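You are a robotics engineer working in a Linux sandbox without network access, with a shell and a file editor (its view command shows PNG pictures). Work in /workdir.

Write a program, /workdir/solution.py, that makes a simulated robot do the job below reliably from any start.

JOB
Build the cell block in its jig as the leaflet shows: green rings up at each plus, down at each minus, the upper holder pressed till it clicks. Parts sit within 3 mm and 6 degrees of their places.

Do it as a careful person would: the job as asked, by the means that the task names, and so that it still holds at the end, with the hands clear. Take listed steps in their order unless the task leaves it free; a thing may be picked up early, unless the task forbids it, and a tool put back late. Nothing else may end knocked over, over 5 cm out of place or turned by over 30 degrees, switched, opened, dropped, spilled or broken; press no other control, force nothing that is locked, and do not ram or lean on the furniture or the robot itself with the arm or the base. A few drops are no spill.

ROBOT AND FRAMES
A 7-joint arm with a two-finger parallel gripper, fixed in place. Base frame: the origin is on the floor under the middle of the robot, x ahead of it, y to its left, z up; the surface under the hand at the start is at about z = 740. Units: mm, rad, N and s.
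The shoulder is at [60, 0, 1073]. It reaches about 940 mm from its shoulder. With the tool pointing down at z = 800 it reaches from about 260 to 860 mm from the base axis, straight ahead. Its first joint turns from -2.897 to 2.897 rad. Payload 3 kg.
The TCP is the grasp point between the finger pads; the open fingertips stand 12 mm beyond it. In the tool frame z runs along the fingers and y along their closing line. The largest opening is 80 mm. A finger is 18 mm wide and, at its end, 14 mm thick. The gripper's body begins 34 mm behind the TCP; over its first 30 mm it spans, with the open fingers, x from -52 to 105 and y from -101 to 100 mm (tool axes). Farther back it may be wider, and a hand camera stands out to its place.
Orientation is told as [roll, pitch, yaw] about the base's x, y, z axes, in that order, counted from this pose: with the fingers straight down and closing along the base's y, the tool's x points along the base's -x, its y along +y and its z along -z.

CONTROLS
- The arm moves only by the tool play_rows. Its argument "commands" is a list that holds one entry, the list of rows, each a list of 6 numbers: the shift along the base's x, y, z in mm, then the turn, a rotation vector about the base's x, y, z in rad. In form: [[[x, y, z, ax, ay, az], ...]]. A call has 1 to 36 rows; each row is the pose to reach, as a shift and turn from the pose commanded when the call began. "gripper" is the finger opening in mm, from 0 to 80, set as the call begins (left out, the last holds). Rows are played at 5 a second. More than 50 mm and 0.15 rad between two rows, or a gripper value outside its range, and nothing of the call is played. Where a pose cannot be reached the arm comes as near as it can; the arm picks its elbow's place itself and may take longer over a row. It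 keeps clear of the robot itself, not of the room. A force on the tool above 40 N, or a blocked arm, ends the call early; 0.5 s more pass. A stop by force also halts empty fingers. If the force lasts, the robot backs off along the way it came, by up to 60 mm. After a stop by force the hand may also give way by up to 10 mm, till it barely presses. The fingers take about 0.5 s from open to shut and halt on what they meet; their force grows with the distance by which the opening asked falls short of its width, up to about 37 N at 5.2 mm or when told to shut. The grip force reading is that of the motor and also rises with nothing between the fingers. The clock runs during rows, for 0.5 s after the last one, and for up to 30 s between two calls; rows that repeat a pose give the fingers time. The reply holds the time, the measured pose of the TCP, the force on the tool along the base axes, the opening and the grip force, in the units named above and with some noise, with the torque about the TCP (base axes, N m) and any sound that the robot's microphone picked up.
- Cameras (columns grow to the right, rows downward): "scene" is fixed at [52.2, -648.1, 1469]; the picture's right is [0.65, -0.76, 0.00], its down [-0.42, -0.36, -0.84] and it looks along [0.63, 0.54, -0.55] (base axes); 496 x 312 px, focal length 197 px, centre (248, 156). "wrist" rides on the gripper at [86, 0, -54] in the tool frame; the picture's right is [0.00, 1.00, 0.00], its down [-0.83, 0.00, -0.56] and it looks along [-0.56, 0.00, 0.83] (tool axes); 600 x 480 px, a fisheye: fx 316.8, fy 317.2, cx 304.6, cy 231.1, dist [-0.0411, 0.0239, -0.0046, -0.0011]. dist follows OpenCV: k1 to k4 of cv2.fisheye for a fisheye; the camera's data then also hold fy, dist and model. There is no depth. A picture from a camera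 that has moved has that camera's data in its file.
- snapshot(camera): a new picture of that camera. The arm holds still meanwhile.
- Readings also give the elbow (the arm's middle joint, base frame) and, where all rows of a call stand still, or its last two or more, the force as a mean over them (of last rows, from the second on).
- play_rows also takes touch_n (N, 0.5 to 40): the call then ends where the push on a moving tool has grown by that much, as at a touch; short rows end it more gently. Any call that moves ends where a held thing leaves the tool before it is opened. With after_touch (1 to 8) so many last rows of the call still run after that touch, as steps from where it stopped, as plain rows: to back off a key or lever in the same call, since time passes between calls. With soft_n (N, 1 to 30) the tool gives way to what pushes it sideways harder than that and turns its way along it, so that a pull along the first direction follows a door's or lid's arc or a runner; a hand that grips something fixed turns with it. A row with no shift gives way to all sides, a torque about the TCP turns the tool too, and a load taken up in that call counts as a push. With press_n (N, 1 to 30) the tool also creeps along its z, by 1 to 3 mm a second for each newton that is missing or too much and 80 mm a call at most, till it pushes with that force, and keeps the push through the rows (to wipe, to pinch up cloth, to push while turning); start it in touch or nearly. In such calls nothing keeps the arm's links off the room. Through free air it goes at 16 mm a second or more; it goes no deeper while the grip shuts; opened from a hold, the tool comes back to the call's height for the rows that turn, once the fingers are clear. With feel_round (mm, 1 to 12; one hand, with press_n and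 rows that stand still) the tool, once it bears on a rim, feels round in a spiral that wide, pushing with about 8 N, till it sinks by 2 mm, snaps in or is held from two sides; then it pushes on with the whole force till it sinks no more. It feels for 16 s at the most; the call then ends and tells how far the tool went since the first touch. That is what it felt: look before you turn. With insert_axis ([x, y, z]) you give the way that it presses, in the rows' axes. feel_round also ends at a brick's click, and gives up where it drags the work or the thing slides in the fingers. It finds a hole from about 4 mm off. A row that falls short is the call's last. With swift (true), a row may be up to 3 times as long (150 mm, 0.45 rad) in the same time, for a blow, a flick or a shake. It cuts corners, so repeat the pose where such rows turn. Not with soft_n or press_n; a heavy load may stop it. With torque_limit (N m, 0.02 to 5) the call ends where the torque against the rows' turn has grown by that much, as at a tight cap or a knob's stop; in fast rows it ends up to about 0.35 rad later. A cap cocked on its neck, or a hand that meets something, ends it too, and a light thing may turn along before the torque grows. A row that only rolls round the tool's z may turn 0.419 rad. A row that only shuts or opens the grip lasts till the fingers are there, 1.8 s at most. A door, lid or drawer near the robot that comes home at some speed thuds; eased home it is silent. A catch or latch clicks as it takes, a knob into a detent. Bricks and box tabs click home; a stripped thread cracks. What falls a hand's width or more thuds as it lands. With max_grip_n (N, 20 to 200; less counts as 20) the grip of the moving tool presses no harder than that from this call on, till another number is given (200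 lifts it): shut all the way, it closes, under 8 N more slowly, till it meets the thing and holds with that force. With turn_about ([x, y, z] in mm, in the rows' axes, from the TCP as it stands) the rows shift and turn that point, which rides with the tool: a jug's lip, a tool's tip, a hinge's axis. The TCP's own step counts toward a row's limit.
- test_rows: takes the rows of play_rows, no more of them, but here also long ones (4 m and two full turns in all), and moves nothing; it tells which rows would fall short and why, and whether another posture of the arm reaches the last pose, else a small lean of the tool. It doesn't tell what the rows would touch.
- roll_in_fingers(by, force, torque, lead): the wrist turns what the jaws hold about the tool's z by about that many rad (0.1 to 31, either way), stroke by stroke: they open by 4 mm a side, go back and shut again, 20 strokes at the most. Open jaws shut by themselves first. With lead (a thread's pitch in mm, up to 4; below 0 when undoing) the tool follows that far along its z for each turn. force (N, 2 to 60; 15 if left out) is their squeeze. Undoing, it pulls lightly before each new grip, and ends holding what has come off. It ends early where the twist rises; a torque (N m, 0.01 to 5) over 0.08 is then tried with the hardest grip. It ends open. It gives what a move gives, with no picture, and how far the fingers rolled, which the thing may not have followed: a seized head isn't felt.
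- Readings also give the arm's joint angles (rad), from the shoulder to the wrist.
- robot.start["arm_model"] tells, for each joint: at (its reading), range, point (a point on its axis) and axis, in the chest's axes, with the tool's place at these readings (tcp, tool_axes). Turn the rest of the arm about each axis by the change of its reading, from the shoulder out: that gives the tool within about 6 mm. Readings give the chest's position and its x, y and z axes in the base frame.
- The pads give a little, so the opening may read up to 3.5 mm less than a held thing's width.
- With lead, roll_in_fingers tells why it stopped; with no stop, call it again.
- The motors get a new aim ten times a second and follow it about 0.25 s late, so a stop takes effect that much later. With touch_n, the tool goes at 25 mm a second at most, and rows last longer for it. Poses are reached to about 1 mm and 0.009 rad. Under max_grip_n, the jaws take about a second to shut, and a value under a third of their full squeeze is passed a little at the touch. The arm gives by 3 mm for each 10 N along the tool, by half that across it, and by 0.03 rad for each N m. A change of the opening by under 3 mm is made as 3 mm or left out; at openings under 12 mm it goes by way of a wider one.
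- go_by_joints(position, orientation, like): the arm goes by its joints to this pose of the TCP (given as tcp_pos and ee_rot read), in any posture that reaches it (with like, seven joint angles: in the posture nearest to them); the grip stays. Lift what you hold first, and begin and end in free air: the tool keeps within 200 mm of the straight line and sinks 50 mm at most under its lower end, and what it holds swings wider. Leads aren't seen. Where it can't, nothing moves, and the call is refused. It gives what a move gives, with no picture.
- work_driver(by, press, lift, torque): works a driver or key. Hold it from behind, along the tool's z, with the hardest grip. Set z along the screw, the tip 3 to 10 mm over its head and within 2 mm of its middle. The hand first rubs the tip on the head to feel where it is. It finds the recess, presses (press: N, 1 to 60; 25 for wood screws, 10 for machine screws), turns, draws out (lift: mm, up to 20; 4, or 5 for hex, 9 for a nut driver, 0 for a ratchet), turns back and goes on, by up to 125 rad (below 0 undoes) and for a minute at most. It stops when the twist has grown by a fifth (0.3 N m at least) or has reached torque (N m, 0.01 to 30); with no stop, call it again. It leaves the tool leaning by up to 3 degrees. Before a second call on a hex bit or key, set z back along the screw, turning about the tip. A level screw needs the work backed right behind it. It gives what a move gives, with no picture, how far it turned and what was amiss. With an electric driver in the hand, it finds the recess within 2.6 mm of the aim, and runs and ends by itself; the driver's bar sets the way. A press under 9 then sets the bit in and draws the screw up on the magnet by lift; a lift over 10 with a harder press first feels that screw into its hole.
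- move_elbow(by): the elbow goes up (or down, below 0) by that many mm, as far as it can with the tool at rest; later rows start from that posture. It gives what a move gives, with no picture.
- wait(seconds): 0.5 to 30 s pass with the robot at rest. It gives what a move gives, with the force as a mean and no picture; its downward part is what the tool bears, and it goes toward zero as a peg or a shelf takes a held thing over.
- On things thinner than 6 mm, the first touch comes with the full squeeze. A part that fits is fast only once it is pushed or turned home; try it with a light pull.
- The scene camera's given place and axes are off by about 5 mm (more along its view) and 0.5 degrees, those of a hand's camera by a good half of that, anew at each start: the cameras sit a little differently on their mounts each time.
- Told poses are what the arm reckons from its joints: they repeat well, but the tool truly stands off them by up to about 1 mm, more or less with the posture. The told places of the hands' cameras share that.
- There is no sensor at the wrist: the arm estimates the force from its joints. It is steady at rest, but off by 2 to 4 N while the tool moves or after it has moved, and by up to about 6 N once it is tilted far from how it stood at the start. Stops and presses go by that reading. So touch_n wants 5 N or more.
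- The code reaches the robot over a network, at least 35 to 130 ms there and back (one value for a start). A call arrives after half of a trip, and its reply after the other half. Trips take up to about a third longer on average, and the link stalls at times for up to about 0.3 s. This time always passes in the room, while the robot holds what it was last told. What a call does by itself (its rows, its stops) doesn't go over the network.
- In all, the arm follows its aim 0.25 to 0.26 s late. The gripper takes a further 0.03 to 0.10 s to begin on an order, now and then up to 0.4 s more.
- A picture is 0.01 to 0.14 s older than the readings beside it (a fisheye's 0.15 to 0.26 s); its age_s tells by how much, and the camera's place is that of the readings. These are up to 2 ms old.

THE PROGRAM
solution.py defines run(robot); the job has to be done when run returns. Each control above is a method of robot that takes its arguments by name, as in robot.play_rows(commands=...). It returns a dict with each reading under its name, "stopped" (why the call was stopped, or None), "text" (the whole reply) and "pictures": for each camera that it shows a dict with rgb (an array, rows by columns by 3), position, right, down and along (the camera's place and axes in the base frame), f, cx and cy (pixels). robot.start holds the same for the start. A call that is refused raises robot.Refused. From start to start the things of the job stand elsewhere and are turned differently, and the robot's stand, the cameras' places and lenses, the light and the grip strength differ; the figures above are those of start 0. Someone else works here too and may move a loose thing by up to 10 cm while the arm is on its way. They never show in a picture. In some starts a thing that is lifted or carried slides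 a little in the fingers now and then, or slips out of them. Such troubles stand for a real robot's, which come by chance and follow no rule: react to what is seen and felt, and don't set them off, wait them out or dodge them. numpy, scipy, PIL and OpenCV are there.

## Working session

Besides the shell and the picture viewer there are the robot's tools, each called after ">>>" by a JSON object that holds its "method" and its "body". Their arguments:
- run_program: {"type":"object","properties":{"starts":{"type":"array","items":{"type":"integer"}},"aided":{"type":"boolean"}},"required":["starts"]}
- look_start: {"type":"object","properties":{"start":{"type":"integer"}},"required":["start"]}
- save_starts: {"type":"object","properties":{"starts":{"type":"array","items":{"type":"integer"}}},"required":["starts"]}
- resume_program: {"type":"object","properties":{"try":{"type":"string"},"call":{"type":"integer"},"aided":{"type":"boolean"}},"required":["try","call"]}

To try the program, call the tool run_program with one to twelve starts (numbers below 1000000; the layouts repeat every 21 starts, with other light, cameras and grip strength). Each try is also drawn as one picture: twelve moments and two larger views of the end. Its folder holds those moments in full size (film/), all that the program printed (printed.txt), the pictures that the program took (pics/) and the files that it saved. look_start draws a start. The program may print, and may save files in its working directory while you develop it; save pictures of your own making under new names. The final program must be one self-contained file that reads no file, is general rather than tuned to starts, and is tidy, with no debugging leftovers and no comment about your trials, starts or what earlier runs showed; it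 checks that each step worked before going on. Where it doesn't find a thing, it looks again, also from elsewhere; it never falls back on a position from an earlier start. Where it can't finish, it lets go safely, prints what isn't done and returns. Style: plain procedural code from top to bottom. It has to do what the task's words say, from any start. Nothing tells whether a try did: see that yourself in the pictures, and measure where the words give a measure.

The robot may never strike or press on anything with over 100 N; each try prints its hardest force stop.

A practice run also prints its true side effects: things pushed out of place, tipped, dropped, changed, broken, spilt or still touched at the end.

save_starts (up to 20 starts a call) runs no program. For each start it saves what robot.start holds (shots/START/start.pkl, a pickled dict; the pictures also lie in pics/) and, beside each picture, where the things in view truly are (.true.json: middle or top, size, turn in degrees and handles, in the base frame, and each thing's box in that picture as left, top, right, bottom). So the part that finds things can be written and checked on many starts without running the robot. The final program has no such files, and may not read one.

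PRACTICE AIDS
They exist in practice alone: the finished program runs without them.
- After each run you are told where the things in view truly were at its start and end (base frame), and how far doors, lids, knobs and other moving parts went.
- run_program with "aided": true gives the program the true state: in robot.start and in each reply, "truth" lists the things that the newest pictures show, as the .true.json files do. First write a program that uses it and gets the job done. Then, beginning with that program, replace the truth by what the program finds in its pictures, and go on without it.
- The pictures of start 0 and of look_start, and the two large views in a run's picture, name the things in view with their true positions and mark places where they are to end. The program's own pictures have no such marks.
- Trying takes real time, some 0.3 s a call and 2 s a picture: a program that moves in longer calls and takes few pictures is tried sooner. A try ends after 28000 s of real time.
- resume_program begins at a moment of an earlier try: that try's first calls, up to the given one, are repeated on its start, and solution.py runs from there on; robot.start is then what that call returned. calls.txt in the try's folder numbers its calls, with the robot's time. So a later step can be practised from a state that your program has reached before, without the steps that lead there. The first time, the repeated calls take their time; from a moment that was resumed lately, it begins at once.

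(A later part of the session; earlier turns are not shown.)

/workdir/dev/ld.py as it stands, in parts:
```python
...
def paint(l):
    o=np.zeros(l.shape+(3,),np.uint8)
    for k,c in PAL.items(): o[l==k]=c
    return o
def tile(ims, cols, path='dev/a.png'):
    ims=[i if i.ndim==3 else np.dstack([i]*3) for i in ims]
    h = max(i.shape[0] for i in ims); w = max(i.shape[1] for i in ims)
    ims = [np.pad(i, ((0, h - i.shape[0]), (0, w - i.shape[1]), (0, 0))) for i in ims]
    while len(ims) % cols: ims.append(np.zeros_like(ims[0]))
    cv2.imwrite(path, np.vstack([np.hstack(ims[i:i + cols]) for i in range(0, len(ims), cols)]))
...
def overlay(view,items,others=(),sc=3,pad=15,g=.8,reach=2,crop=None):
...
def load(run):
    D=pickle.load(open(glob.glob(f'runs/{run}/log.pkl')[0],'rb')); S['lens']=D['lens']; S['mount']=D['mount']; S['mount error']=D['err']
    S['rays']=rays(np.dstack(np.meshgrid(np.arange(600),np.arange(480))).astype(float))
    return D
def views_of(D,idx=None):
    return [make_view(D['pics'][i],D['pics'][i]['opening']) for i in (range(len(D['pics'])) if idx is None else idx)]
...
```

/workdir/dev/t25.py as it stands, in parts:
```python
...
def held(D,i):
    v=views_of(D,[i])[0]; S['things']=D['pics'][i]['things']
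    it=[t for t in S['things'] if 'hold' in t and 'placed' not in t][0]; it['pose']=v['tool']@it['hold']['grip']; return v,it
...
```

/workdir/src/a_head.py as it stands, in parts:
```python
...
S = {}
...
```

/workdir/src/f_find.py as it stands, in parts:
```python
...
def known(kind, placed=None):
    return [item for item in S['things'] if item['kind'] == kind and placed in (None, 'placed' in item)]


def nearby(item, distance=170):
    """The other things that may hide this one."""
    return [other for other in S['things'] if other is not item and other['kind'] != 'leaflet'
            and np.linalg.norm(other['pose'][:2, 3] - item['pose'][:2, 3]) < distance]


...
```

```bash
cd /workdir && cat src/g_plan.py src/h_hand.py
```

```text
# ---------------------------------------------------------------- choosing a grasp

def cloud(kind):
    """Points that fill a thing's shape."""
    clouds = S.setdefault('clouds', {})
    if kind not in clouds:
        points = []
        for part in SHAPES[kind]:
            low, high = np.r_[part['outline'].min(0), part['z'][0]], np.r_[part['outline'].max(0), part['z'][1]]
            axes = [np.linspace(a, b, int((b - a) / 9) + 2) for a, b in zip(low, high)]
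            grid = np.stack(np.meshgrid(*axes), -1).reshape(-1, 3)
            edges = part['edges'][:, 0]
            points += [grid[(grid @ part['normals'].T <= part['offsets'] + 0.01).all(1)],
                       edges[(edges[:, 2] > high[2] - 0.01) | (np.arange(len(edges)) % 5 == 0)]]
        clouds[kind] = np.vstack(points)
    return clouds[kind]


def obstacles(middle, *without):
    points = np.vstack([move(item['pose'], cloud(item['kind'])) for item in S['things']
                        if not any(item is other for other in without)])
    return points[np.linalg.norm(points[:, :2] - middle[:2], axis=1) < 330]


def clearance(T, opening, points):
    """The least distance of fingers, hand, camera and wrist from these points and from the bench."""
    y = opening / 2
    boxes = np.array([[(-9, y, -3), (9, y + 14, 12)], [(-10, y, -34), (10, y + 22, -3)],
                      [(-52, -101, -260), (52, 101, -34)], [(52, -35, -120), (105, 35, -34)]], float)
    wrist = 88 * unit(move(inv(T), SHOULDER) * (1, 1, 0)) - (0, 0, 207)
    lowest = T[2, 3] + np.minimum(boxes[:, 0] * T[2, :3], boxes[:, 1] * T[2, :3]).sum(1).min()
    p = move(inv(T), points[points[:, 2] > lowest - 12])
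    gaps = [np.linalg.norm(p - wrist, axis=1).min(initial=82) - 70]
    p[:, 1] = abs(p[:, 1])
    gaps += [np.linalg.norm(np.maximum(np.maximum(low - p, p - high), 0), axis=1).min(initial=12) for low, high in boxes]
    return min(*gaps, 4 * (lowest - TABLE))


def grasp(item, point, yaw, tilt, width, room=12, cost=0.0, drop=0.0, roll=0.0, twist=0.0):
    """A way to hold a thing: the tool at a point, tilted about the fingers' closing line.

    `drop` is how far over its seat the thing has to be let go. With `roll` or `twist` the fingers
    stand askew to the thing, and swing it round by that much as they close.
    """
    T = tool_pose(point, yaw) @ pose(rotation=turn('y', tilt))
    return {'grip': inv(T) @ item['pose'], 'width': width, 'drop': drop,
            'opening': min(80, width + room + (abs(roll) + abs(twist)) / 2),
            'skew': turn('ZXZ', [yaw + twist, roll, -yaw]),
            'cost': cost + abs(tilt) / 2 + abs(twist) + 2 * abs(roll)}


def tool_on(item, hold):
    """Where the tool has to be for this grasp."""
    T = item['pose'] @ inv(hold['grip'])
    return turned(T, hold['skew'], T[:3, 3])


def either_way(largest, steps=(0, 7, 14, 22, 30, 37, 43, 50)):
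    return sorted({side * angle for angle in steps for side in BOTH if angle <= largest})


def cell_grasps(cell, roughly):
    middle, axis = cell['pose'][:3, 3], cell['pose'][:3, 2]
    if end_up(cell):
        top, yaws = middle + 35 * end_up(cell) * axis, range(0, 360, 15)
        return ([grasp(cell, top - (0, 0, depth), yaw, tilt, 21, cost=8 - depth, roll=roll)
                 for depth in (8, 0) for yaw in yaws for tilt in either_way(50 if roughly else 30)
                 for roll in either_way(24 * roughly, (0, 12, 24))]
                + [grasp(cell, top + (0, 0, 3.5), yaw, 0, 21, cost=25, drop=8.5) for yaw in yaws if not roughly])
    along = np.degrees(np.arctan2(axis[1], axis[0]))
    across = [grasp(cell, middle + x * axis + (0, 0, 6 + abs(tilt) / 30 + high), along + a, tilt, 21,
                    cost=abs(x) / 10 + 3 * high, twist=twist)
              for x in (0, 30, -30) for a in (0, 180) for tilt in either_way(43) for high in (0, 3.5)
              for twist in either_way(30, (0, 15, 30))]
    return across + [grasp(cell, middle + (0, 0, 6 + abs(tilt) / 30), along + a, tilt, 70, cost=15)
                     for a in (90, 270) for tilt in either_way(43)]


def grasps(item, roughly=False):
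    """Ways to hold a thing for building it in or, `roughly`, just for bringing it nearer."""
    T, kind = item['pose'], item['kind']
    yaw = yaw_of(T)
    if kind == 'cell':
        return cell_grasps(item, roughly)
    if kind == 'lower holder':
        return [grasp(item, move(T, (x, 0, 74.5)), yaw + a, tilt, 4.6, 18)
                for x in (80.2, -80.2) for a in (90, 270) for tilt in either_way(43 if roughly else 14)]
    if kind == 'upper holder':
        return [grasp(item, move(T, (x, 0, 14.5 + abs(tilt) / 15)), yaw + a, tilt, 59.5, cost=abs(x) / 3)
                for x in either_way(49 * roughly, (0, 24.5, 49)) for a in (0, 180)
                for tilt in either_way(37 if roughly else 22)]
    if kind == 'plate':
        return [grasp(item, move(T, (0, 0, 15 + abs(tilt) / 12)), yaw + a, tilt, 14 if a % 180 else 0.6,
                      cost=a % 180 / 6, room=16, twist=twist)
                for a in range(0, 360, 90 if roughly else 180) for tilt in either_way(43 if roughly else 30)
                for twist in either_way(30 * (roughly and a % 180 == 0), (0, 15, 30))]
    return [grasp(item, move(T, (x, 0, 67 + abs(tilt) / 12)), yaw + a, tilt, 1.6, 18, abs(x) / 2, 16, twist=twist)
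            for x in either_way(72 if roughly else 40, (0, 20, 40, 72)) for a in (0, 180)
            for tilt in either_way(50 if roughly else 30) for twist in either_way(25 * roughly, (0, 10, 18, 25))]


def rating(T, opening, points):
    """What it costs to put the hand at T; infinite where it cannot go."""
    if T[2, 2] > -0.6 or min(reach_left(T), reach_left(above(T))) < 8:
        return np.inf
    gap = clearance(T, opening, points)
    twist = abs(angles_of(T)[0] - bearing(T[:3, 3]) - 30)
    return np.inf if gap < 1.2 else 40 / gap + twist / 60


def best_seat(hold, seats, points):
    """Of the poses that a held thing may end in, the one that suits the hand best: (cost, pose)."""
    return min(((rating(raised(seat, hold['drop'] + 1.5) @ inv(hold['grip']), hold['width'] + 6, points), seat)
                for seat in seats), key=lambda option: option[0])


def choose_grasp(item, seats, options, ignoring=()):
    """The best grasp that serves both for picking a thing up and for setting it on one of the seats."""
    here, there = obstacles(item['pose'][:3, 3], item, *ignoring), obstacles(seats[0][:3, 3], item)
    best, choice = np.inf, None
    for hold in sorted(options, key=lambda hold: hold['cost']):
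        if hold['cost'] + 6 > best:
            break
        cost = hold['cost'] + rating(tool_on(item, hold), hold['opening'], here)
        if cost + 3 < best:
            cost += best_seat(hold, seats, there)[0]
            if cost < best:
                best, choice = cost, hold
    return choice



# ---------------------------------------------------------------- picking and placing

# For each kind, heights over its seat: where it hovers for a last look, and where it may first touch.
HOVER = {'lower holder': 30, 'cell': 85, 'board': 90, 'upper holder': 35, 'plate': 30}
ENTRY = {'lower holder': 8, 'cell': 13.5, 'board': 70.5, 'upper holder': 10, 'plate': 3}


def locate(item, views):
    """Measure a thing where it is expected."""
    T, share = refit(item, views)
    debug('locate', item['kind'], T[:3, 3] - item['pose'][:3, 3], round(share, 2))
    if share < 0.4:
        raise Trouble(f"the {item['kind']} is not where it was")
    item['pose'] = T


def locate_from_above(item, views):
    """Edge-on the board looks like the mat, so from above it is followed by its stand."""
    seen = S['stand'] if item['kind'] == 'board' else item
    offset = inv(seen['pose']) @ item['pose']
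    locate(seen, views)
    item['pose'] = seen['pose'] @ offset


def pick(item, hold):
    """Take a last look at a thing, come straight down on it and grip it."""
    T = tool_on(item, hold)
    yaw, *lean = angles_of(T)
    over = within_reach(facing(T[:3, 3], yaw, 150, 8, lean))
    points = obstacles(T[:3, 3])
    while over[2, 3] < CRUISE and any(clearance(U, hold['opening'], points) < 10
                                      for U in leg(over, raised(T, over[2, 3] - T[2, 3]), 15) + [over]):
        over = raised(over, 15)
    views = [look_from(over, gripper=float(hold['opening']))]
    locate_from_above(item, views)
    T = tool_on(item, hold)
    glide(raised(T, over[2, 3] - T[2, 3]), raised(T, 45), pace=20)
    locate_from_above(item, views + [look()])
    T = tool_on(item, hold)
    glide(raised(T, 25), touch_n=12)
    settle(raised(T, 25), 0.4)
    glide(T, pace=5, touch_n=12)
    item['pose'] = turned(item['pose'], hold['skew'], S['tool'][:3, 3])
    grip = inv(S['tool']) @ item['pose']
    width = fingers(0)
    debug('pick', item['kind'], as_step(inv(T) @ S['tool']), 'width', width, S['reading']['gripper_force'])
    if not -4 < width - hold['width'] < 2:
        raise Trouble(f"the fingers missed the {item['kind']}")
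    S['held'], item['hold'] = item, dict(hold, grip=grip, skew=np.eye(3))


def lift():
    glide(raised(S['aim'], 25), pace=8)


def measure_grip(item, view):
    """Find how the held thing sits in the fingers: as it was gripped, unless it has clearly slid or swung."""
    gripped = view['tool'] @ item['hold']['grip']
    pivot, others = inv(item['hold']['grip']), nearby(dict(item, pose=gripped))
    others = [other for other in others if other is not item]
    trials = [(0, [0.2, 1, 0.3, 0.7, 0.2, 0.5], 0.0), (0, [0.4, 1, 2, 0.7, 5, 0.5], 0.06)]
    trials += [(slide, [2, 1, 4, 1, 6, 1], 0.12) for slide in (0, 4, 8, 12, 16)]
    fits = []
    for slide, spread, penalty in trials:
        T, share = fit(thing(item['kind'], raised(gripped, -slide)), [view], spread, others,
                       (10, 6, 3, 2) if penalty else (5, 3, 2), pivot)
        fits.append((share - penalty, T))
    share, T = max(fits, key=lambda result: result[0])
    debug('grip', as_step(inv(view['tool']) @ T @ pivot), [round(float(f[0]), 2) for f in fits])
    if share < 0.3:
        raise Trouble(f"the {item['kind']} is not in the fingers as it should be")
    item['pose'], item['hold']['grip'] = T, inv(view['tool']) @ T


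def measure_base(base, view):
    """Where the view shows the thing that is built on. Its place is noted; its height is known and stays."""
    cells = known('cell', placed=True) if base['kind'] == 'lower holder' else []
    T, share = refit(base, [view], 1.0, 0.5, (4, 3, 2), cells)
    debug('base', as_step(inv(base['pose']) @ T), round(share, 2))
    if share < 0.4:
        raise Trouble(f"the {base['kind']} is not where it was")
    change = levelled(T, base['pose'][2, 3]) @ inv(base['pose'])
    for member in [base] + cells:
        member['pose'] = change @ member['pose']
    return T


def lower(goal, slack):
    """Lower the hand till it touches, feeling round where that is too early; tells whether it got to the goal."""
    below = raised(goal, -2)
    follow(leg(S['aim'], below, 2) + [below] * 2, touch_n=9)
    debug('down', as_step(inv(goal) @ S['tool']), S['reading']['contact_force'])
    if S['tool'][2, 3] > goal[2, 3] + slack:
        follow([S['aim']] * 4, press_n=9, feel_round=3, insert_axis=[0, 0, -1])
        S['aim'] = S['tool']
        debug('felt', as_step(inv(goal) @ S['tool']), [l for l in S['reading']['text'].split('\n') if 'touch' in l])
    return S['tool'][2, 3] < goal[2, 3] + slack


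def let_go():
    """Open the fingers a little and draw them off."""
    item, S['held'] = S['held'], None
    fingers(max(item.pop('hold')['width'] + 6, 12))
    lift()


def insert(item, base, seats):
    """Carry the held thing to one of its seats (poses on the thing `base`), and lower it in."""
    hold, kind = item['hold'], item['kind']
    _, seat = best_seat(hold, [base['pose'] @ seat for seat in seats], obstacles(base['pose'][:3, 3], item))
    seat = inv(base['pose']) @ seat
    travel(raised(base['pose'] @ seat, HOVER[kind]) @ inv(hold['grip']))
    for _ in range(4):
        view = look()
        measure_grip(item, view)
        T = measure_base(base, view) @ seat @ inv(hold['grip'])
        glide(raised(T, HOVER[kind]), pace=12)
        if not follow(leg(S['aim'], raised(T, ENTRY[kind] + 3), 5), touch_n=12):
            settle(raised(T, ENTRY[kind] + 3))
            debug('settled', as_step(inv(raised(T, ENTRY[kind] + 3)) @ S['tool']), S['reading']['contact_force'])
            slack = 8.5 if kind == 'upper holder' else min(4, (ENTRY[kind] - hold['drop']) / 2)
            if lower(raised(T, hold['drop']), slack):
                item['pose'] = base['pose'] @ seat
                return
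        glide(raised(S['aim'], T[2, 3] + HOVER[kind] - S['aim'][2, 3]), pace=8)
    raise Trouble(f'the {kind} would not go in')


def set_down(item, seats):
    """Carry the held thing to one of these poses on the mat, and leave it there."""
    hold = item['hold']
    _, seat = best_seat(hold, seats, obstacles(seats[0][:3, 3], item))
    measure_grip(item, look_from(raised(seat, 40) @ inv(hold['grip'])))
    T = seat @ inv(hold['grip'])
    glide(raised(T, 40), raised(T, 8), pace=12)
    settle(raised(T, 8), 0.4)
    follow(leg(S['aim'], raised(T, -1.5), 1.5) + [raised(T, -1.5)] * 2, touch_n=8)
    debug('set down', as_step(inv(T) @ S['tool']), S['reading']['contact_force'])
    item['pose'] = seat
    let_go()


def on_the_mat(item, sign):
    """The poses in which a thing can be left at a free spot; for a cell, `sign` tells which end is up."""
    rest = np.eye(4)
    if item['kind'] == 'cell':
        rest = pose((0, 0, 35), turn('x', 90 - 90 * sign)) if sign else pose((0, 0, 10.5), item['pose'][:3, :3])
    x, y, z = free_spot(item)
    return [flat(x, y, z, yaw) @ rest for yaw in range(0, 360, 15)]


def cells_in_the_way(item, seats):
    """The loose cells that have to go before the hand can get at a thing."""
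    cells = [cell for cell in known('cell', placed=False) if cell is not item]
    cells.sort(key=lambda cell: np.linalg.norm(cell['pose'][:3, 3] - item['pose'][:3, 3]))
    for count in range(5):
        hold = choose_grasp(item, seats, grasps(item, roughly=True), cells[:count])
        if hold is not None:
            return [cell for cell in cells[:count]
                    if clearance(tool_on(item, hold), hold['opening'], move(cell['pose'], cloud('cell'))) < 2]
    raise Trouble(f"the {item['kind']} is out of reach")


def move_aside(item, seats):
    hold = choose_grasp(item, seats, grasps(item, roughly=True))
    if hold is None:
        raise Trouble(f"the {item['kind']} is out of reach")
    debug('nearer', item['kind'], item['pose'][:3, 3], angles_of(tool_on(item, hold)), as_step(pose(rotation=hold['skew']))[3:], seats[0][:3, 3])
    pick(item, hold)
    lift()
    set_down(item, seats)


def make_room(item, sign):
    for cell in cells_in_the_way(item, on_the_mat(item, sign)):
        move_aside(cell, on_the_mat(cell, end_up(cell)))


def bring_nearer(item, sign):
    """Move a thing that is too far off, hemmed in or lying to where it can be gripped properly."""
    if end_up(item) == 0 and choose_grasp(item, on_the_mat(item, sign), grasps(item, roughly=True)) is None:
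        make_room(item, 0)
        # The hand can stand a cell up best when the end that has to go up points away from the robot.
        move_aside(item, [T for T in on_the_mat(item, 0) if sign * T[:2, 2] @ unit(T[:2, 3] - SHOULDER[:2]) > 0.3])
    make_room(item, sign)
    move_aside(item, on_the_mat(item, sign))


def draw_board_in(board):
    """Slide the board, in its stand, a little toward the robot; the stand must stay near its place."""
    middle = board['pose'][:3, 3]
    nearer = polar(radius(middle) - 35, bearing(middle), middle[2])
    askew = wrap(bearing(middle) - yaw_of(board['pose']), 180)
    seat = pose(nearer, turn('z', np.clip(askew, -17, 17)) @ board['pose'][:3, :3])
    options = [dict(hold, drop=0) for hold in grasps(board, roughly=True)]
    hold = None if S.get('stand moved') else choose_grasp(board, [seat], options)
    if hold is None:
        raise Trouble('the board is out of reach')
    debug('draw in', middle, angles_of(tool_on(board, hold)), as_step(pose(rotation=hold['skew']))[3:], inv(hold['grip'])[:3, 3])
    pick(board, hold)
    S['stand moved'] = True
    glide(pose(seat[:3, 3] * (1, 1, 0) + (0, 0, board['pose'][2, 3]), seat[:3, :3]) @ inv(board['hold']['grip']), pace=4)
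    board['pose'], S['stand']['pose'] = seat, raised(seat, -7.5)
    let_go()
    take_stock()
```

```bash
cd /workdir && cat src/i_job.py dev/main.py dev/hook.py dev/mk.py dev/ld.py dev/t25.py
```

```text
# ---------------------------------------------------------------- the job

def leaflet_steps(signs):
    """What is built in, in order: a name, the kind of part, what it goes on, its poses there, and a cell's sign."""
    steps = [('lower holder', 'lower holder', 'jig', [flat(0, 0, 1.8, yaw) for yaw in (0, 180)], 1)]
    for sign, mark in ((1, 'plus'), (-1, 'minus')):
        steps += [(f'{mark} cell in the {row} row, column {column + 1}', 'cell', 'lower holder',
                   [flat(COLUMNS[column], v, 36.9, yaw) @ pose(rotation=turn('x', 90 - 90 * sign))
                    for yaw in range(0, 360, 15)], sign)
                  for row, v in (('far', 17.5), ('near', -17.5)) for column in range(6) if signs[column] == sign]
    steps += [('board', 'board', 'lower holder', [flat(0, 0, 2)], 1),
              ('upper holder', 'upper holder', 'lower holder', [flat(0, 0, 62.6, yaw) for yaw in (0, 180)], 1)]
    return steps + [(f'nickel plate {k + 1}', 'plate', 'upper holder', [flat(u, 0, 11.7, yaw) for yaw in (0, 180)], 1)
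                    for k, u in enumerate(POCKETS)]


def inspect_board(board):
    """Look at one face of the board from two sides: measure it and its stand, and see where its chips are."""
    middle = move(board['pose'], (0, 0, 25))
    yaw = bearing(middle) + wrap(yaw_of(board['pose']) + 90 - bearing(middle), 180)
    views = [look_from(within_reach(facing(middle, yaw + side, 230, 35))) for side in (-30, 30)]
    locate(board, views)
    debug('chips', chips_seen(board, views))
    if chips_seen(board, views) < 0:
        board['pose'] = board['pose'] @ flat(0, 0, 0, 180)
    S['stand']['pose'] = raised(board['pose'], -7.5)
    S['stand']['pose'], _ = refit(S['stand'], views, 8.0, reaches=(25, 12, 6, 3, 2))
    locate(board, views)


def choose_part(kind, seats, sign):
    """A loose part for these seats and the grasp for it. The farthest part that will do goes first."""
    parts = sorted(known(kind, placed=False), key=lambda item: -radius(item['pose'][:3, 3]))
    upright = [item for item in parts if end_up(item) == sign]
    lying = [item for item in parts if end_up(item) == 0]
    if not upright + lying:
        raise Trouble(f'no {kind} was found')
    for item in upright:
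        if kind == 'board':
            inspect_board(item)
        hold = choose_grasp(item, seats, grasps(item))
        if hold is not None:
            return item, hold
    if kind == 'board':
        draw_board_in(upright[0])
    else:
        bring_nearer((lying + upright)[-1], sign)
    return None, None


def press_home(holder):
    """Press the held upper holder down till it clicks."""
    goal = raised(holder['pose'] @ inv(holder['hold']['grip']), -14)
    follow(leg(S['aim'], goal, 1) + [goal] * 2, touch_n=36)
    debug('press', as_step(inv(raised(goal, 14)) @ S['tool']), {k: v for k, v in S['reading'].items() if k != 'truth'})


def confirm(item):
    """Check by sight that a thing sits where it was put."""
    glide(raised(S['aim'], 25))
    views = [look()]
    for yaw in (60, -30, None):
        T, share = refit(item, views, rise=2.0)
        off = T[:3, 3] - item['pose'][:3, 3]
        debug('placed', off, as_step(inv(item['pose']) @ T)[3:], round(share, 2))
        if share > 0.4 and np.linalg.norm(off[:2]) < 3 and abs(off[2]) < 4:
            if item['kind'].endswith('holder'):
                item['pose'] = levelled(T, item['pose'][2, 3])
            item['placed'] = True
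            return
        if yaw is not None:
            middle = item['pose'][:3, 3]
            views.append(look_from(facing(middle, bearing(middle) + yaw, 220, 20)))
    raise Trouble(f"the {item['kind']} does not sit in its place")


def build_in(kind, base_kind, seats, sign):
    base = known(base_kind, placed=True)[0]
    for _ in range(2):
        item, hold = choose_part(kind, [base['pose'] @ seat for seat in seats], sign)
        if hold is not None:
            break
    else:
        raise Trouble(f'the {kind} cannot be gripped')
    debug('PART', kind, item['pose'][:3, 3], angles_of(tool_on(item, hold)), inv(hold['grip'])[:3, 3])
    pick(item, hold)
    lift()
    insert(item, base, seats)
    if kind == 'upper holder':
        press_home(item)
    let_go()
    confirm(item)
    if kind.endswith('holder') and abs(wrap(yaw_of(item['pose']) - yaw_of(base['pose']))) > 90:
        item['pose'] = item['pose'] @ flat(0, 0, 0, 180)


def clear_hand():
    """After a step went wrong: put down what is still held, and raise the hand."""
    item = S.get('held')
    if item is not None and S['reading']['opening'] > item['hold']['width'] - 4:
        glide(above(S['aim']), pace=12)
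        item['pose'] = S['aim'] @ item['hold']['grip']
        seats = on_the_mat(item, end_up(item))
        T = best_seat(item['hold'], seats, obstacles(seats[0][:3, 3], item))[1] @ inv(item['hold']['grip'])
        travel(raised(T, 30))
        follow(leg(S['aim'], raised(T, -1.5), 3) + [raised(T, -1.5)] * 2, touch_n=8)
    S['held'] = None
    fingers(min(80, max(S['reading']['opening'] + 8, 14)))
    glide(above(S['aim']), pace=12)


def prepare(robot):
    """Find the jig, calibrate on it and survey the bench; returns the steps to do."""
    S['robot'] = robot
    note(robot.start)
    S['aim'] = S['tool']
    learn_camera(robot.start['pictures']['wrist'], S['tool'])
    jig = S['jig'] = find_jig(make_view(robot.start['pictures']['wrist'], robot.start['opening']))
    steps = leaflet_steps(read_marks(jig, calibrate(jig)))
    jig['placed'], S['things'] = True, [jig]
    take_stock()
    return steps
def run(robot):
    try:
        if RESUME: restore(robot)
        else:
            S['steps']=prepare(Proxy(robot)); checkpoint('stock')
        fails=0
        while S['steps'] and fails<2:
            try:
                debug('STEP',S['steps'][0][0]); build_in(*S['steps'][0][1:]); S['steps'].pop(0); fails=0; checkpoint()
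            except Trouble as t:
                debug('TROUBLE',t); fails+=1; clear_hand(); take_stock(); checkpoint('stock')
        glide(above(S['aim']))
    finally: dump()

# ---- development hooks
import pickle, time, base64, zlib
LOG=[]; TR={}; CALLS=[0]; RESUME=None
_make_view=make_view
def make_view(picture, opening):
    v=_make_view(picture, opening); q=dict(picture); q['opening']=opening; q['call']=CALLS[0]
    q['things']=pickle.loads(pickle.dumps(S.get('things',[]))); q.pop('truth',None); LOG.append(q); v['n']=len(LOG)-1
    return v
def debug(*a): print(f'[{CALLS[0]} p{len(LOG)-1}]',*a)
class Proxy:
    def __init__(s,r): s.r=r
    def __getattr__(s,k):
        f=getattr(s.r,k)
        if k not in ('play_rows','snapshot','wait','go_by_joints','move_elbow','test_rows'): return f
        def g(**kw):
            r=f(**kw); CALLS[0]+=1
            for t in r.get('truth',[]): TR[(t['name'],tuple(t['centre']))]=t
            S['truth']=r.get('truth',S.get('truth'))
            snd={q:r[q] for q in r if 'sound' in q or 'heard' in q}
            if (r.get('stopped') and 'as much as was asked' not in r['stopped']) or any(snd.values()) or 'click' in r['text'] or 'thud' in r['text']: debug('>>',r['stopped'],snd,r['text'][-200:] if not snd else '')
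            return r
        return g
def dump(**more):
    pickle.dump(dict(pics=LOG,truth=list(TR.values()),mount=S['mount'],lens=S['lens'],err=S['mount error'],things=S.get('things'),**more),open('log.pkl','wb'))
def checkpoint(tag=''):
    open(f'state_{CALLS[0]}.pkl','wb').write(zlib.compress(pickle.dumps({k:v for k,v in S.items() if k not in('robot','rays','clouds','survey')}|{'survey':[dict(v,rgb=None) for v in S['survey']]}))); debug('CHECKPOINT',tag)
def restore(robot):
    S.update(pickle.loads(zlib.decompress(base64.b64decode(RESUME[1])))); CALLS[0]=RESUME[0]
    S['robot']=Proxy(robot); S['rays']=rays(np.dstack(np.meshgrid(np.arange(600),np.arange(480))).astype(float))
np.set_printoptions(precision=2,suppress=True,linewidth=170)
import sys,glob,base64,zlib
"""mk.py main.py [run call]"""
s=''.join(open(f).read() for f in sorted(glob.glob('/workdir/src/*.py')))+open('/workdir/dev/hook.py').read()
if len(sys.argv)>2:
    d=open(glob.glob(f'/workdir/runs/{sys.argv[2]}*/state_{sys.argv[3]}.pkl')[0],'rb').read()
    s+=f'RESUME=({sys.argv[3]},{base64.b64encode(d)!r})\n'
open('/workdir/solution.py','w').write(s+open(sys.argv[1]).read())
import glob, pickle, sys, os
os.chdir('/workdir')
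for f in sorted(glob.glob('/workdir/src/*.py')): exec(compile(open(f).read(), f, 'exec'), globals())
PAL={MAT:(60,110,60),PURPLE:(200,0,200),BLUE:(255,80,0),ORANGE:(0,140,255),YELLOW:(0,255,255),RED:(0,0,255),BLACK:(0,0,0),GREY:(200,200,200),PCB:(0,255,0),RING:(200,255,150),HIDDEN:(90,60,60)}
def paint(l):
    o=np.zeros(l.shape+(3,),np.uint8)
    for k,c in PAL.items(): o[l==k]=c
    return o
def tile(ims, cols, path='dev/a.png'):
    ims=[i if i.ndim==3 else np.dstack([i]*3) for i in ims]
    h = max(i.shape[0] for i in ims); w = max(i.shape[1] for i in ims)
    ims = [np.pad(i, ((0, h - i.shape[0]), (0, w - i.shape[1]), (0, 0))) for i in ims]
    while len(ims) % cols: ims.append(np.zeros_like(ims[0]))
    cv2.imwrite(path, np.vstack([np.hstack(ims[i:i + cols]) for i in range(0, len(ims), cols)]))
import time, json
def startpic(s):
    d=pickle.load(open(f'shots/{s}/start.pkl','rb'))
    return d
def toolof(r): return pose(r['tcp_pos'], Rotation.from_euler('xyz', r['ee_rot']).as_matrix() @ FINGERS_DOWN)
def begin(s):
    d=startpic(s); learn_camera(d['pictures']['wrist'], toolof(d)); return d
TRUTH=pickle.load(open('dev/truth.pkl','rb'))
def overlay(view,items,others=(),sc=3,pad=15,g=.8,reach=2,crop=None):
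    O=[outline(view,it,list(items)+list(others)) for it in items]
    uv=np.vstack([o[1] for o in O])
    if not len(uv): return np.zeros((5,5,3),np.uint8)
    x0,y0=np.maximum(uv.min(0)-pad,0).astype(int); x1,y1=np.minimum(uv.max(0)+pad,[600,480]).astype(int)
    if crop: x0,y0,x1,y1=crop
    im=(255*np.clip(view['rgb'][y0:y1,x0:x1,::-1]/255.,0,1)**g).astype(np.uint8)
    im=cv2.resize(im,None,fx=sc,fy=sc,interpolation=cv2.INTER_CUBIC)
    for P,px,n,c in O:
        if not len(P): continue
        out,ok=find_edges(view,px,n,c,reach)
        for (u,v),o,k in zip(px,out,ok):
            cv2.circle(im,(int(((u-x0+.5)*sc-.5)*16),int(((v-y0+.5)*sc-.5)*16)),16,(0,0,255) if k and abs(o)<.6 else (0,255,255) if k else (255,255,0),-1,cv2.LINE_AA,4)
    return im
np.set_printoptions(precision=2,suppress=True,linewidth=170)
def survey_of(s,run='008'):
    begin(s); L,T=pickle.load(open(f'runs/{run}_start{s}/views.pkl','rb'))
    return [make_view(p,p.get('opening',80)) for t,p in L],T
def load(run):
    D=pickle.load(open(glob.glob(f'runs/{run}/log.pkl')[0],'rb')); S['lens']=D['lens']; S['mount']=D['mount']; S['mount error']=D['err']
    S['rays']=rays(np.dstack(np.meshgrid(np.arange(600),np.arange(480))).astype(float))
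    return D
def views_of(D,idx=None):
    return [make_view(D['pics'][i],D['pics'][i]['opening']) for i in (range(len(D['pics'])) if idx is None else idx)]
def desc(T):
    z=T[:3,2]; return f'[{T[0,3]:.2f} {T[1,3]:.2f} {T[2,3]:.2f} yaw {yaw_of(T):.2f} tilt {np.degrees(z[0]):.2f} {np.degrees(z[1]):.2f}]'
def debug(*a): print(*a)
exec(open('/workdir/dev/ld.py').read())
def held(D,i):
    v=views_of(D,[i])[0]; S['things']=D['pics'][i]['things']
    it=[t for t in S['things'] if 'hold' in t and 'placed' not in t][0]; it['pose']=v['tool']@it['hold']['grip']; return v,it
if __name__=='__main__' and len(sys.argv)==1:
    ims=[]
    D=load('011_start13'); v,it=held(D,38); ims.append(overlay(v,[it],sc=1.5,crop=(100,60,500,460)))
    D=load('011_start16'); 
    for i in (60,64): v,it=held(D,i); ims.append(overlay(v,[it],nearby(it),sc=1.5,crop=(100,60,500,460)))
    v=views_of(D,[67])[0]; S['things']=D['pics'][67]['things']; ims.append(overlay(v,known('board')+known('stand'),sc=1.5,crop=(100,0,500,400)))
    D=load('011_start2'); v,it=held(D,52); ims.append(overlay(v,known('lower holder'),S['things'],sc=1.5,crop=(100,0,500,400)))
    D=load('011_start1'); v=best_views(views_of(D,range(56,64)),np.array([931,-108,775.]),1)[0];S['things']=D['things']; ims.append(overlay(v,known('leaflet')+known('cell'),sc=1.25,crop=(60,0,540,480)))
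    c=[c for c in known('cell',False) if c['pose'][0,3]>900][0]; print(move(inv(known('leaflet')[0]['pose']@pose(rotation=turn('x',30))),c['pose'][:3,3]), desc(known('leaflet')[0]['pose']))
    tile(ims,3)
```

```bash
cd /workdir && cat runs/012_start16/printed.txt | cut -c1-260; ls runs/012_start16 runs/012_start16/pics; cat > dev/t28.py <<'E'
exec(open('/workdir/dev/ld.py').read())
exec(open('dev/t25.py').read().split("if __name__")[0])
D=load('012_start16')
ims=[]
for i in (2,3,4,5):
    v=views_of(D,[i])[0]; S['things']=D['pics'][i]['things']
    try:
        v,it=held(D,i); ims.append(overlay(v,[it],nearby(it),sc=1.6,crop=(0,0,600,480)))
    except Exception as e:
        ims.append(overlay(v,known('board')+known('stand'),sc=1.6,crop=(0,0,600,480)))
tile(ims,2)
E
python dev/t28.py
```

```text
[298 p-1] STEP board
[302 p1] locate board [1.01 0.38 0.55] 0.91
[302 p1] chips 0.7068818165330527
[302 p1] locate board [0.01 0.02 0.1 ] 0.9
[302 p1] PART board [719.38 526.48 746.81] [183.08   1.18 -21.97] [ 0.    0.   68.83]
[304 p2] locate stand [-0.45 -0.5   0.47] 0.99
[306 p3] locate stand [ 0.15 -0.08 -0.14] 0.99
[309 p3] pick board [-0.42 -0.58 -0.42 -0.06  0.09  0.01] width 0.9 40.0
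[312 p4] grip [ 0.05  0.77 -0.05 -0.03  0.11 -1.02] [0.38, 0.33, 0.32, 0.37, 0.26, 0.18, 0.26]
[312 p4] base [-0.26 -0.11 -0.27 -0.1  -0.01 -0.19] 0.71
[316 p4] settled [-0.24  0.03  0.24 -0.06 -0.03  0.03] [-1.4, 0.2, -0.4]
[317 p4] down [ 13.08  -0.02 -31.91   0.18  -0.09   0.13] [-1.4, -0.4, -1.2]
[318 p4] >> stopped in row 4: it sank and bears again, or is held from two sides; the commanded pose is now the measured one {} ion: [0.0, 0.1, 1073.1]
chest axes: [[1.0, 0.0, 0.0], [0.0, 1.0, 0.0], [0.0, 0.0, 1.0]]
stopped in row 4: it sank and bears again, or is held from two sides; the commanded pose is now the measured one
[318 p4] felt [ 13.3   -0.4  -11.66   0.23  -9.03  -0.45] ['the tool went since the first touch: [-0.1, -7.1, -15.9]']
[320 p5] grip [ 0.04 -0.3  -0.95  0.57 -2.95  1.22] [0.19, 0.27, 0.22, 0.25, 0.23, 0.14, 0.07]
[320 p5] TROUBLE the board is not in the fingers as it should be
[341 p13] CHECKPOINT stock
[341 p13] STEP board
[341 p13] TROUBLE no board was found
[359 p21] CHECKPOINT stock
runs/012_start16:
calls.txt
film
film.png
log.pkl
pics
printed.txt
solution.py
state_341.pkl
state_359.pkl

runs/012_start16/pics:
342_wrist.json
342_wrist.png
344_wrist.json
344_wrist.png
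346_wrist.json
346_wrist.png
348_wrist.json
348_wrist.png
350_wrist.json
350_wrist.png
357_wrist.json
357_wrist.png
365_wrist.json
365_wrist.png
373_wrist.json
373_wrist.png
375_wrist.json
375_wrist.png
377_wrist.json
377_wrist.png
379_wrist.json
379_wrist.png
381_wrist.json
381_wrist.png
383_wrist.json
383_wrist.png
385_wrist.json
385_wrist.png
387_wrist.json
387_wrist.png
392_wrist.json
392_wrist.png
394_wrist.json
394_wrist.png
396_wrist.json
396_wrist.png
398_wrist.json
398_wrist.png
400_wrist.json
400_wrist.png
402_wrist.json
402_wrist.png
404_wrist.json
404_wrist.png
406_wrist.json
406_wrist.png
```

View /workdir/dev/a.png

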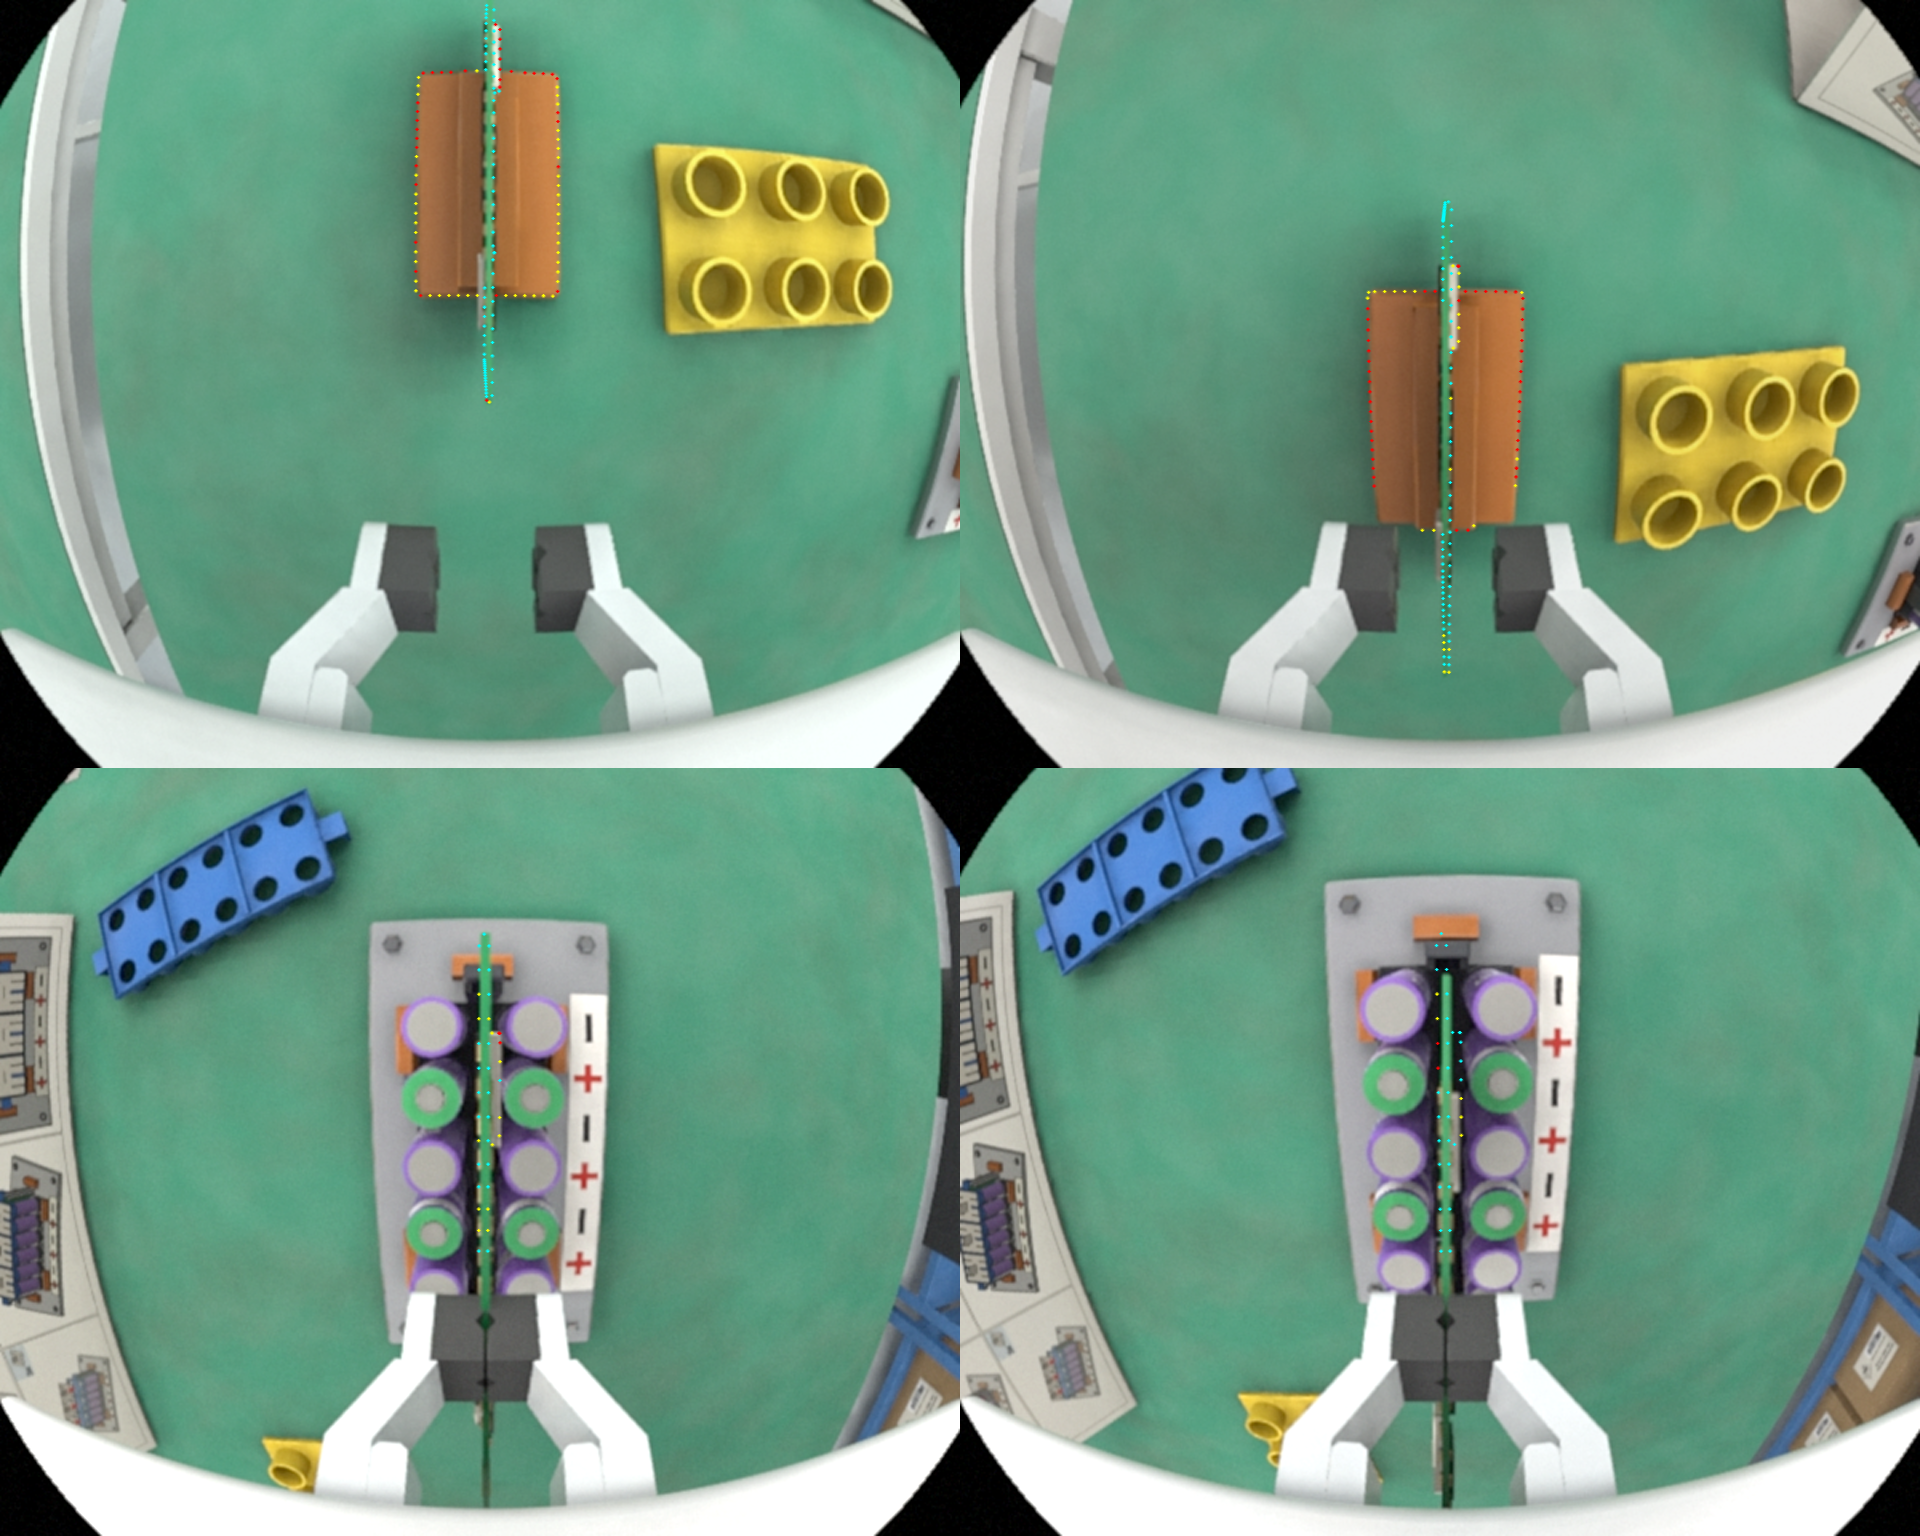

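```bash
cd /workdir && cat > dev/t28.py <<'E'
exec(open('/workdir/dev/ld.py').read())
exec(open('dev/t25.py').read().split("if __name__")[0])
D=load('012_start16')
ims=[]
for i in (4,5):
    v=views_of(D,[i])[0]
    x0,y0,x1,y1=260,80,350,340
    ims.append(cv2.resize(np.clip(v['rgb'][y0:y1,x0:x1,::-1],0,255).astype(np.uint8),None,fx=4.5,fy=4.5,interpolation=cv2.INTER_CUBIC))
    ims.append(cv2.resize(paint(v['label'][y0:y1,x0:x1]),None,fx=4.5,fy=4.5,interpolation=cv2.INTER_NEAREST))
    print(v['rgb'][150,298:310])
tile(ims,4)
print(S['mount error'])
for t in D['truth'][:0]: print(t)
E
python dev/t28.py; cat shots/16/pics/*wrist*.true.json | head -c 1500
```

```text
[[  5.58  19.6    9.78]
 [ 16.75  57.4   30.74]
 [ 41.89 114.8   68.47]
 [ 51.66 148.4   86.64]
 [ 48.87 156.8   88.04]
 [ 47.47 156.8   86.64]
 [ 46.08 148.4   83.85]
 [ 43.28 131.6   75.46]
 [ 33.51  99.4   57.29]
 [ 20.94  56.    33.54]
 [ 13.96  25.2   18.17]
 [ 13.96  18.2   16.77]]
[[ 13.21  15.85  15.95]
 [  7.93  18.49  11.96]
 [ 10.57  42.26  22.6 ]
 [ 42.29 101.7   63.8 ]
 [ 68.71 153.21  98.37]
 [ 68.71 165.09 102.35]
 [ 66.07 161.13  99.7 ]
 [ 62.11 145.28  91.72]
 [ 43.61 104.34  66.46]
 [ 22.46  58.11  35.89]
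 [  7.93  22.45  14.62]
 [ 10.57  14.53  13.29]]
[ 0.3  -1.95  1.27 -0.15  0.18 -0.31]
{"time_s": 0.0, "things": [{"name": "black lower holder", "centre": [729.0, 205.0, 776.0], "size": [166.0, 60.0, 73.0], "yaw": 70.0, "tilt": 0, "foot_top_z": [740.0, 813.0], "box": [429, 290, 514, 358]}, {"name": "green sensing board", "centre": [719.0, 525.0, 781.0], "size": [154.0, 7.0, 66.0], "yaw": 3.0, "tilt": 0, "foot_top_z": [748.0, 814.0], "box": [557, 270, 604, 342]}, {"name": "banded cell", "centre": [846.0, -150.0, 775.0], "size": [21.0, 21.0, 70.0], "yaw": -70.0, "tilt": 0, "foot_top_z": [740.0, 810.0], "box": [282, 354, 294, 388]}, {"name": "banded cell", "centre": [540.0, -213.0, 775.0], "size": [21.0, 21.0, 70.0], "yaw": 101.0, "tilt": 0, "foot_top_z": [740.0, 810.0], "box": [221, 228, 246, 273]}, {"name": "banded cell", "centre": [711.0, -264.0, 781.0], "size": [21.0, 21.0, 70.0], "yaw": 116.0, "tilt": 180, "foot_top_z": [746.0, 816.0], "box": [208, 319, 229, 352]}, {"name": "banded cell", "centre": [665.0, -266.0, 781.0], "size": [21.0, 21.0, 70.0], "yaw": 69.0, "tilt": 180, "foot_top_z": [746.0, 816.0], "box": [201, 299, 224, 335]}, {"name": "banded cell", "centre": [779.0, -136.0, 775.0], "size": [21.0, 21.0, 70.0], "yaw": 82.0, "tilt": 0, "foot_top_z": [740.0, 810.0], "box": [288, 334, 301, 372]}, {"name": "banded cell", "centre": [623.0, 267.0, 775.0], "size": [21.0, 21.0, 70.0], "yaw": 136.0, "tilt": 0, "foot_top_z": [740.0, 810.0], "box": [506, 266, 536, 305]}, {"name": "banded cell", "centre": [662.0, -174.0, 781.0], "size": [21.0, 21.0, 70.0], "yaw": 
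```

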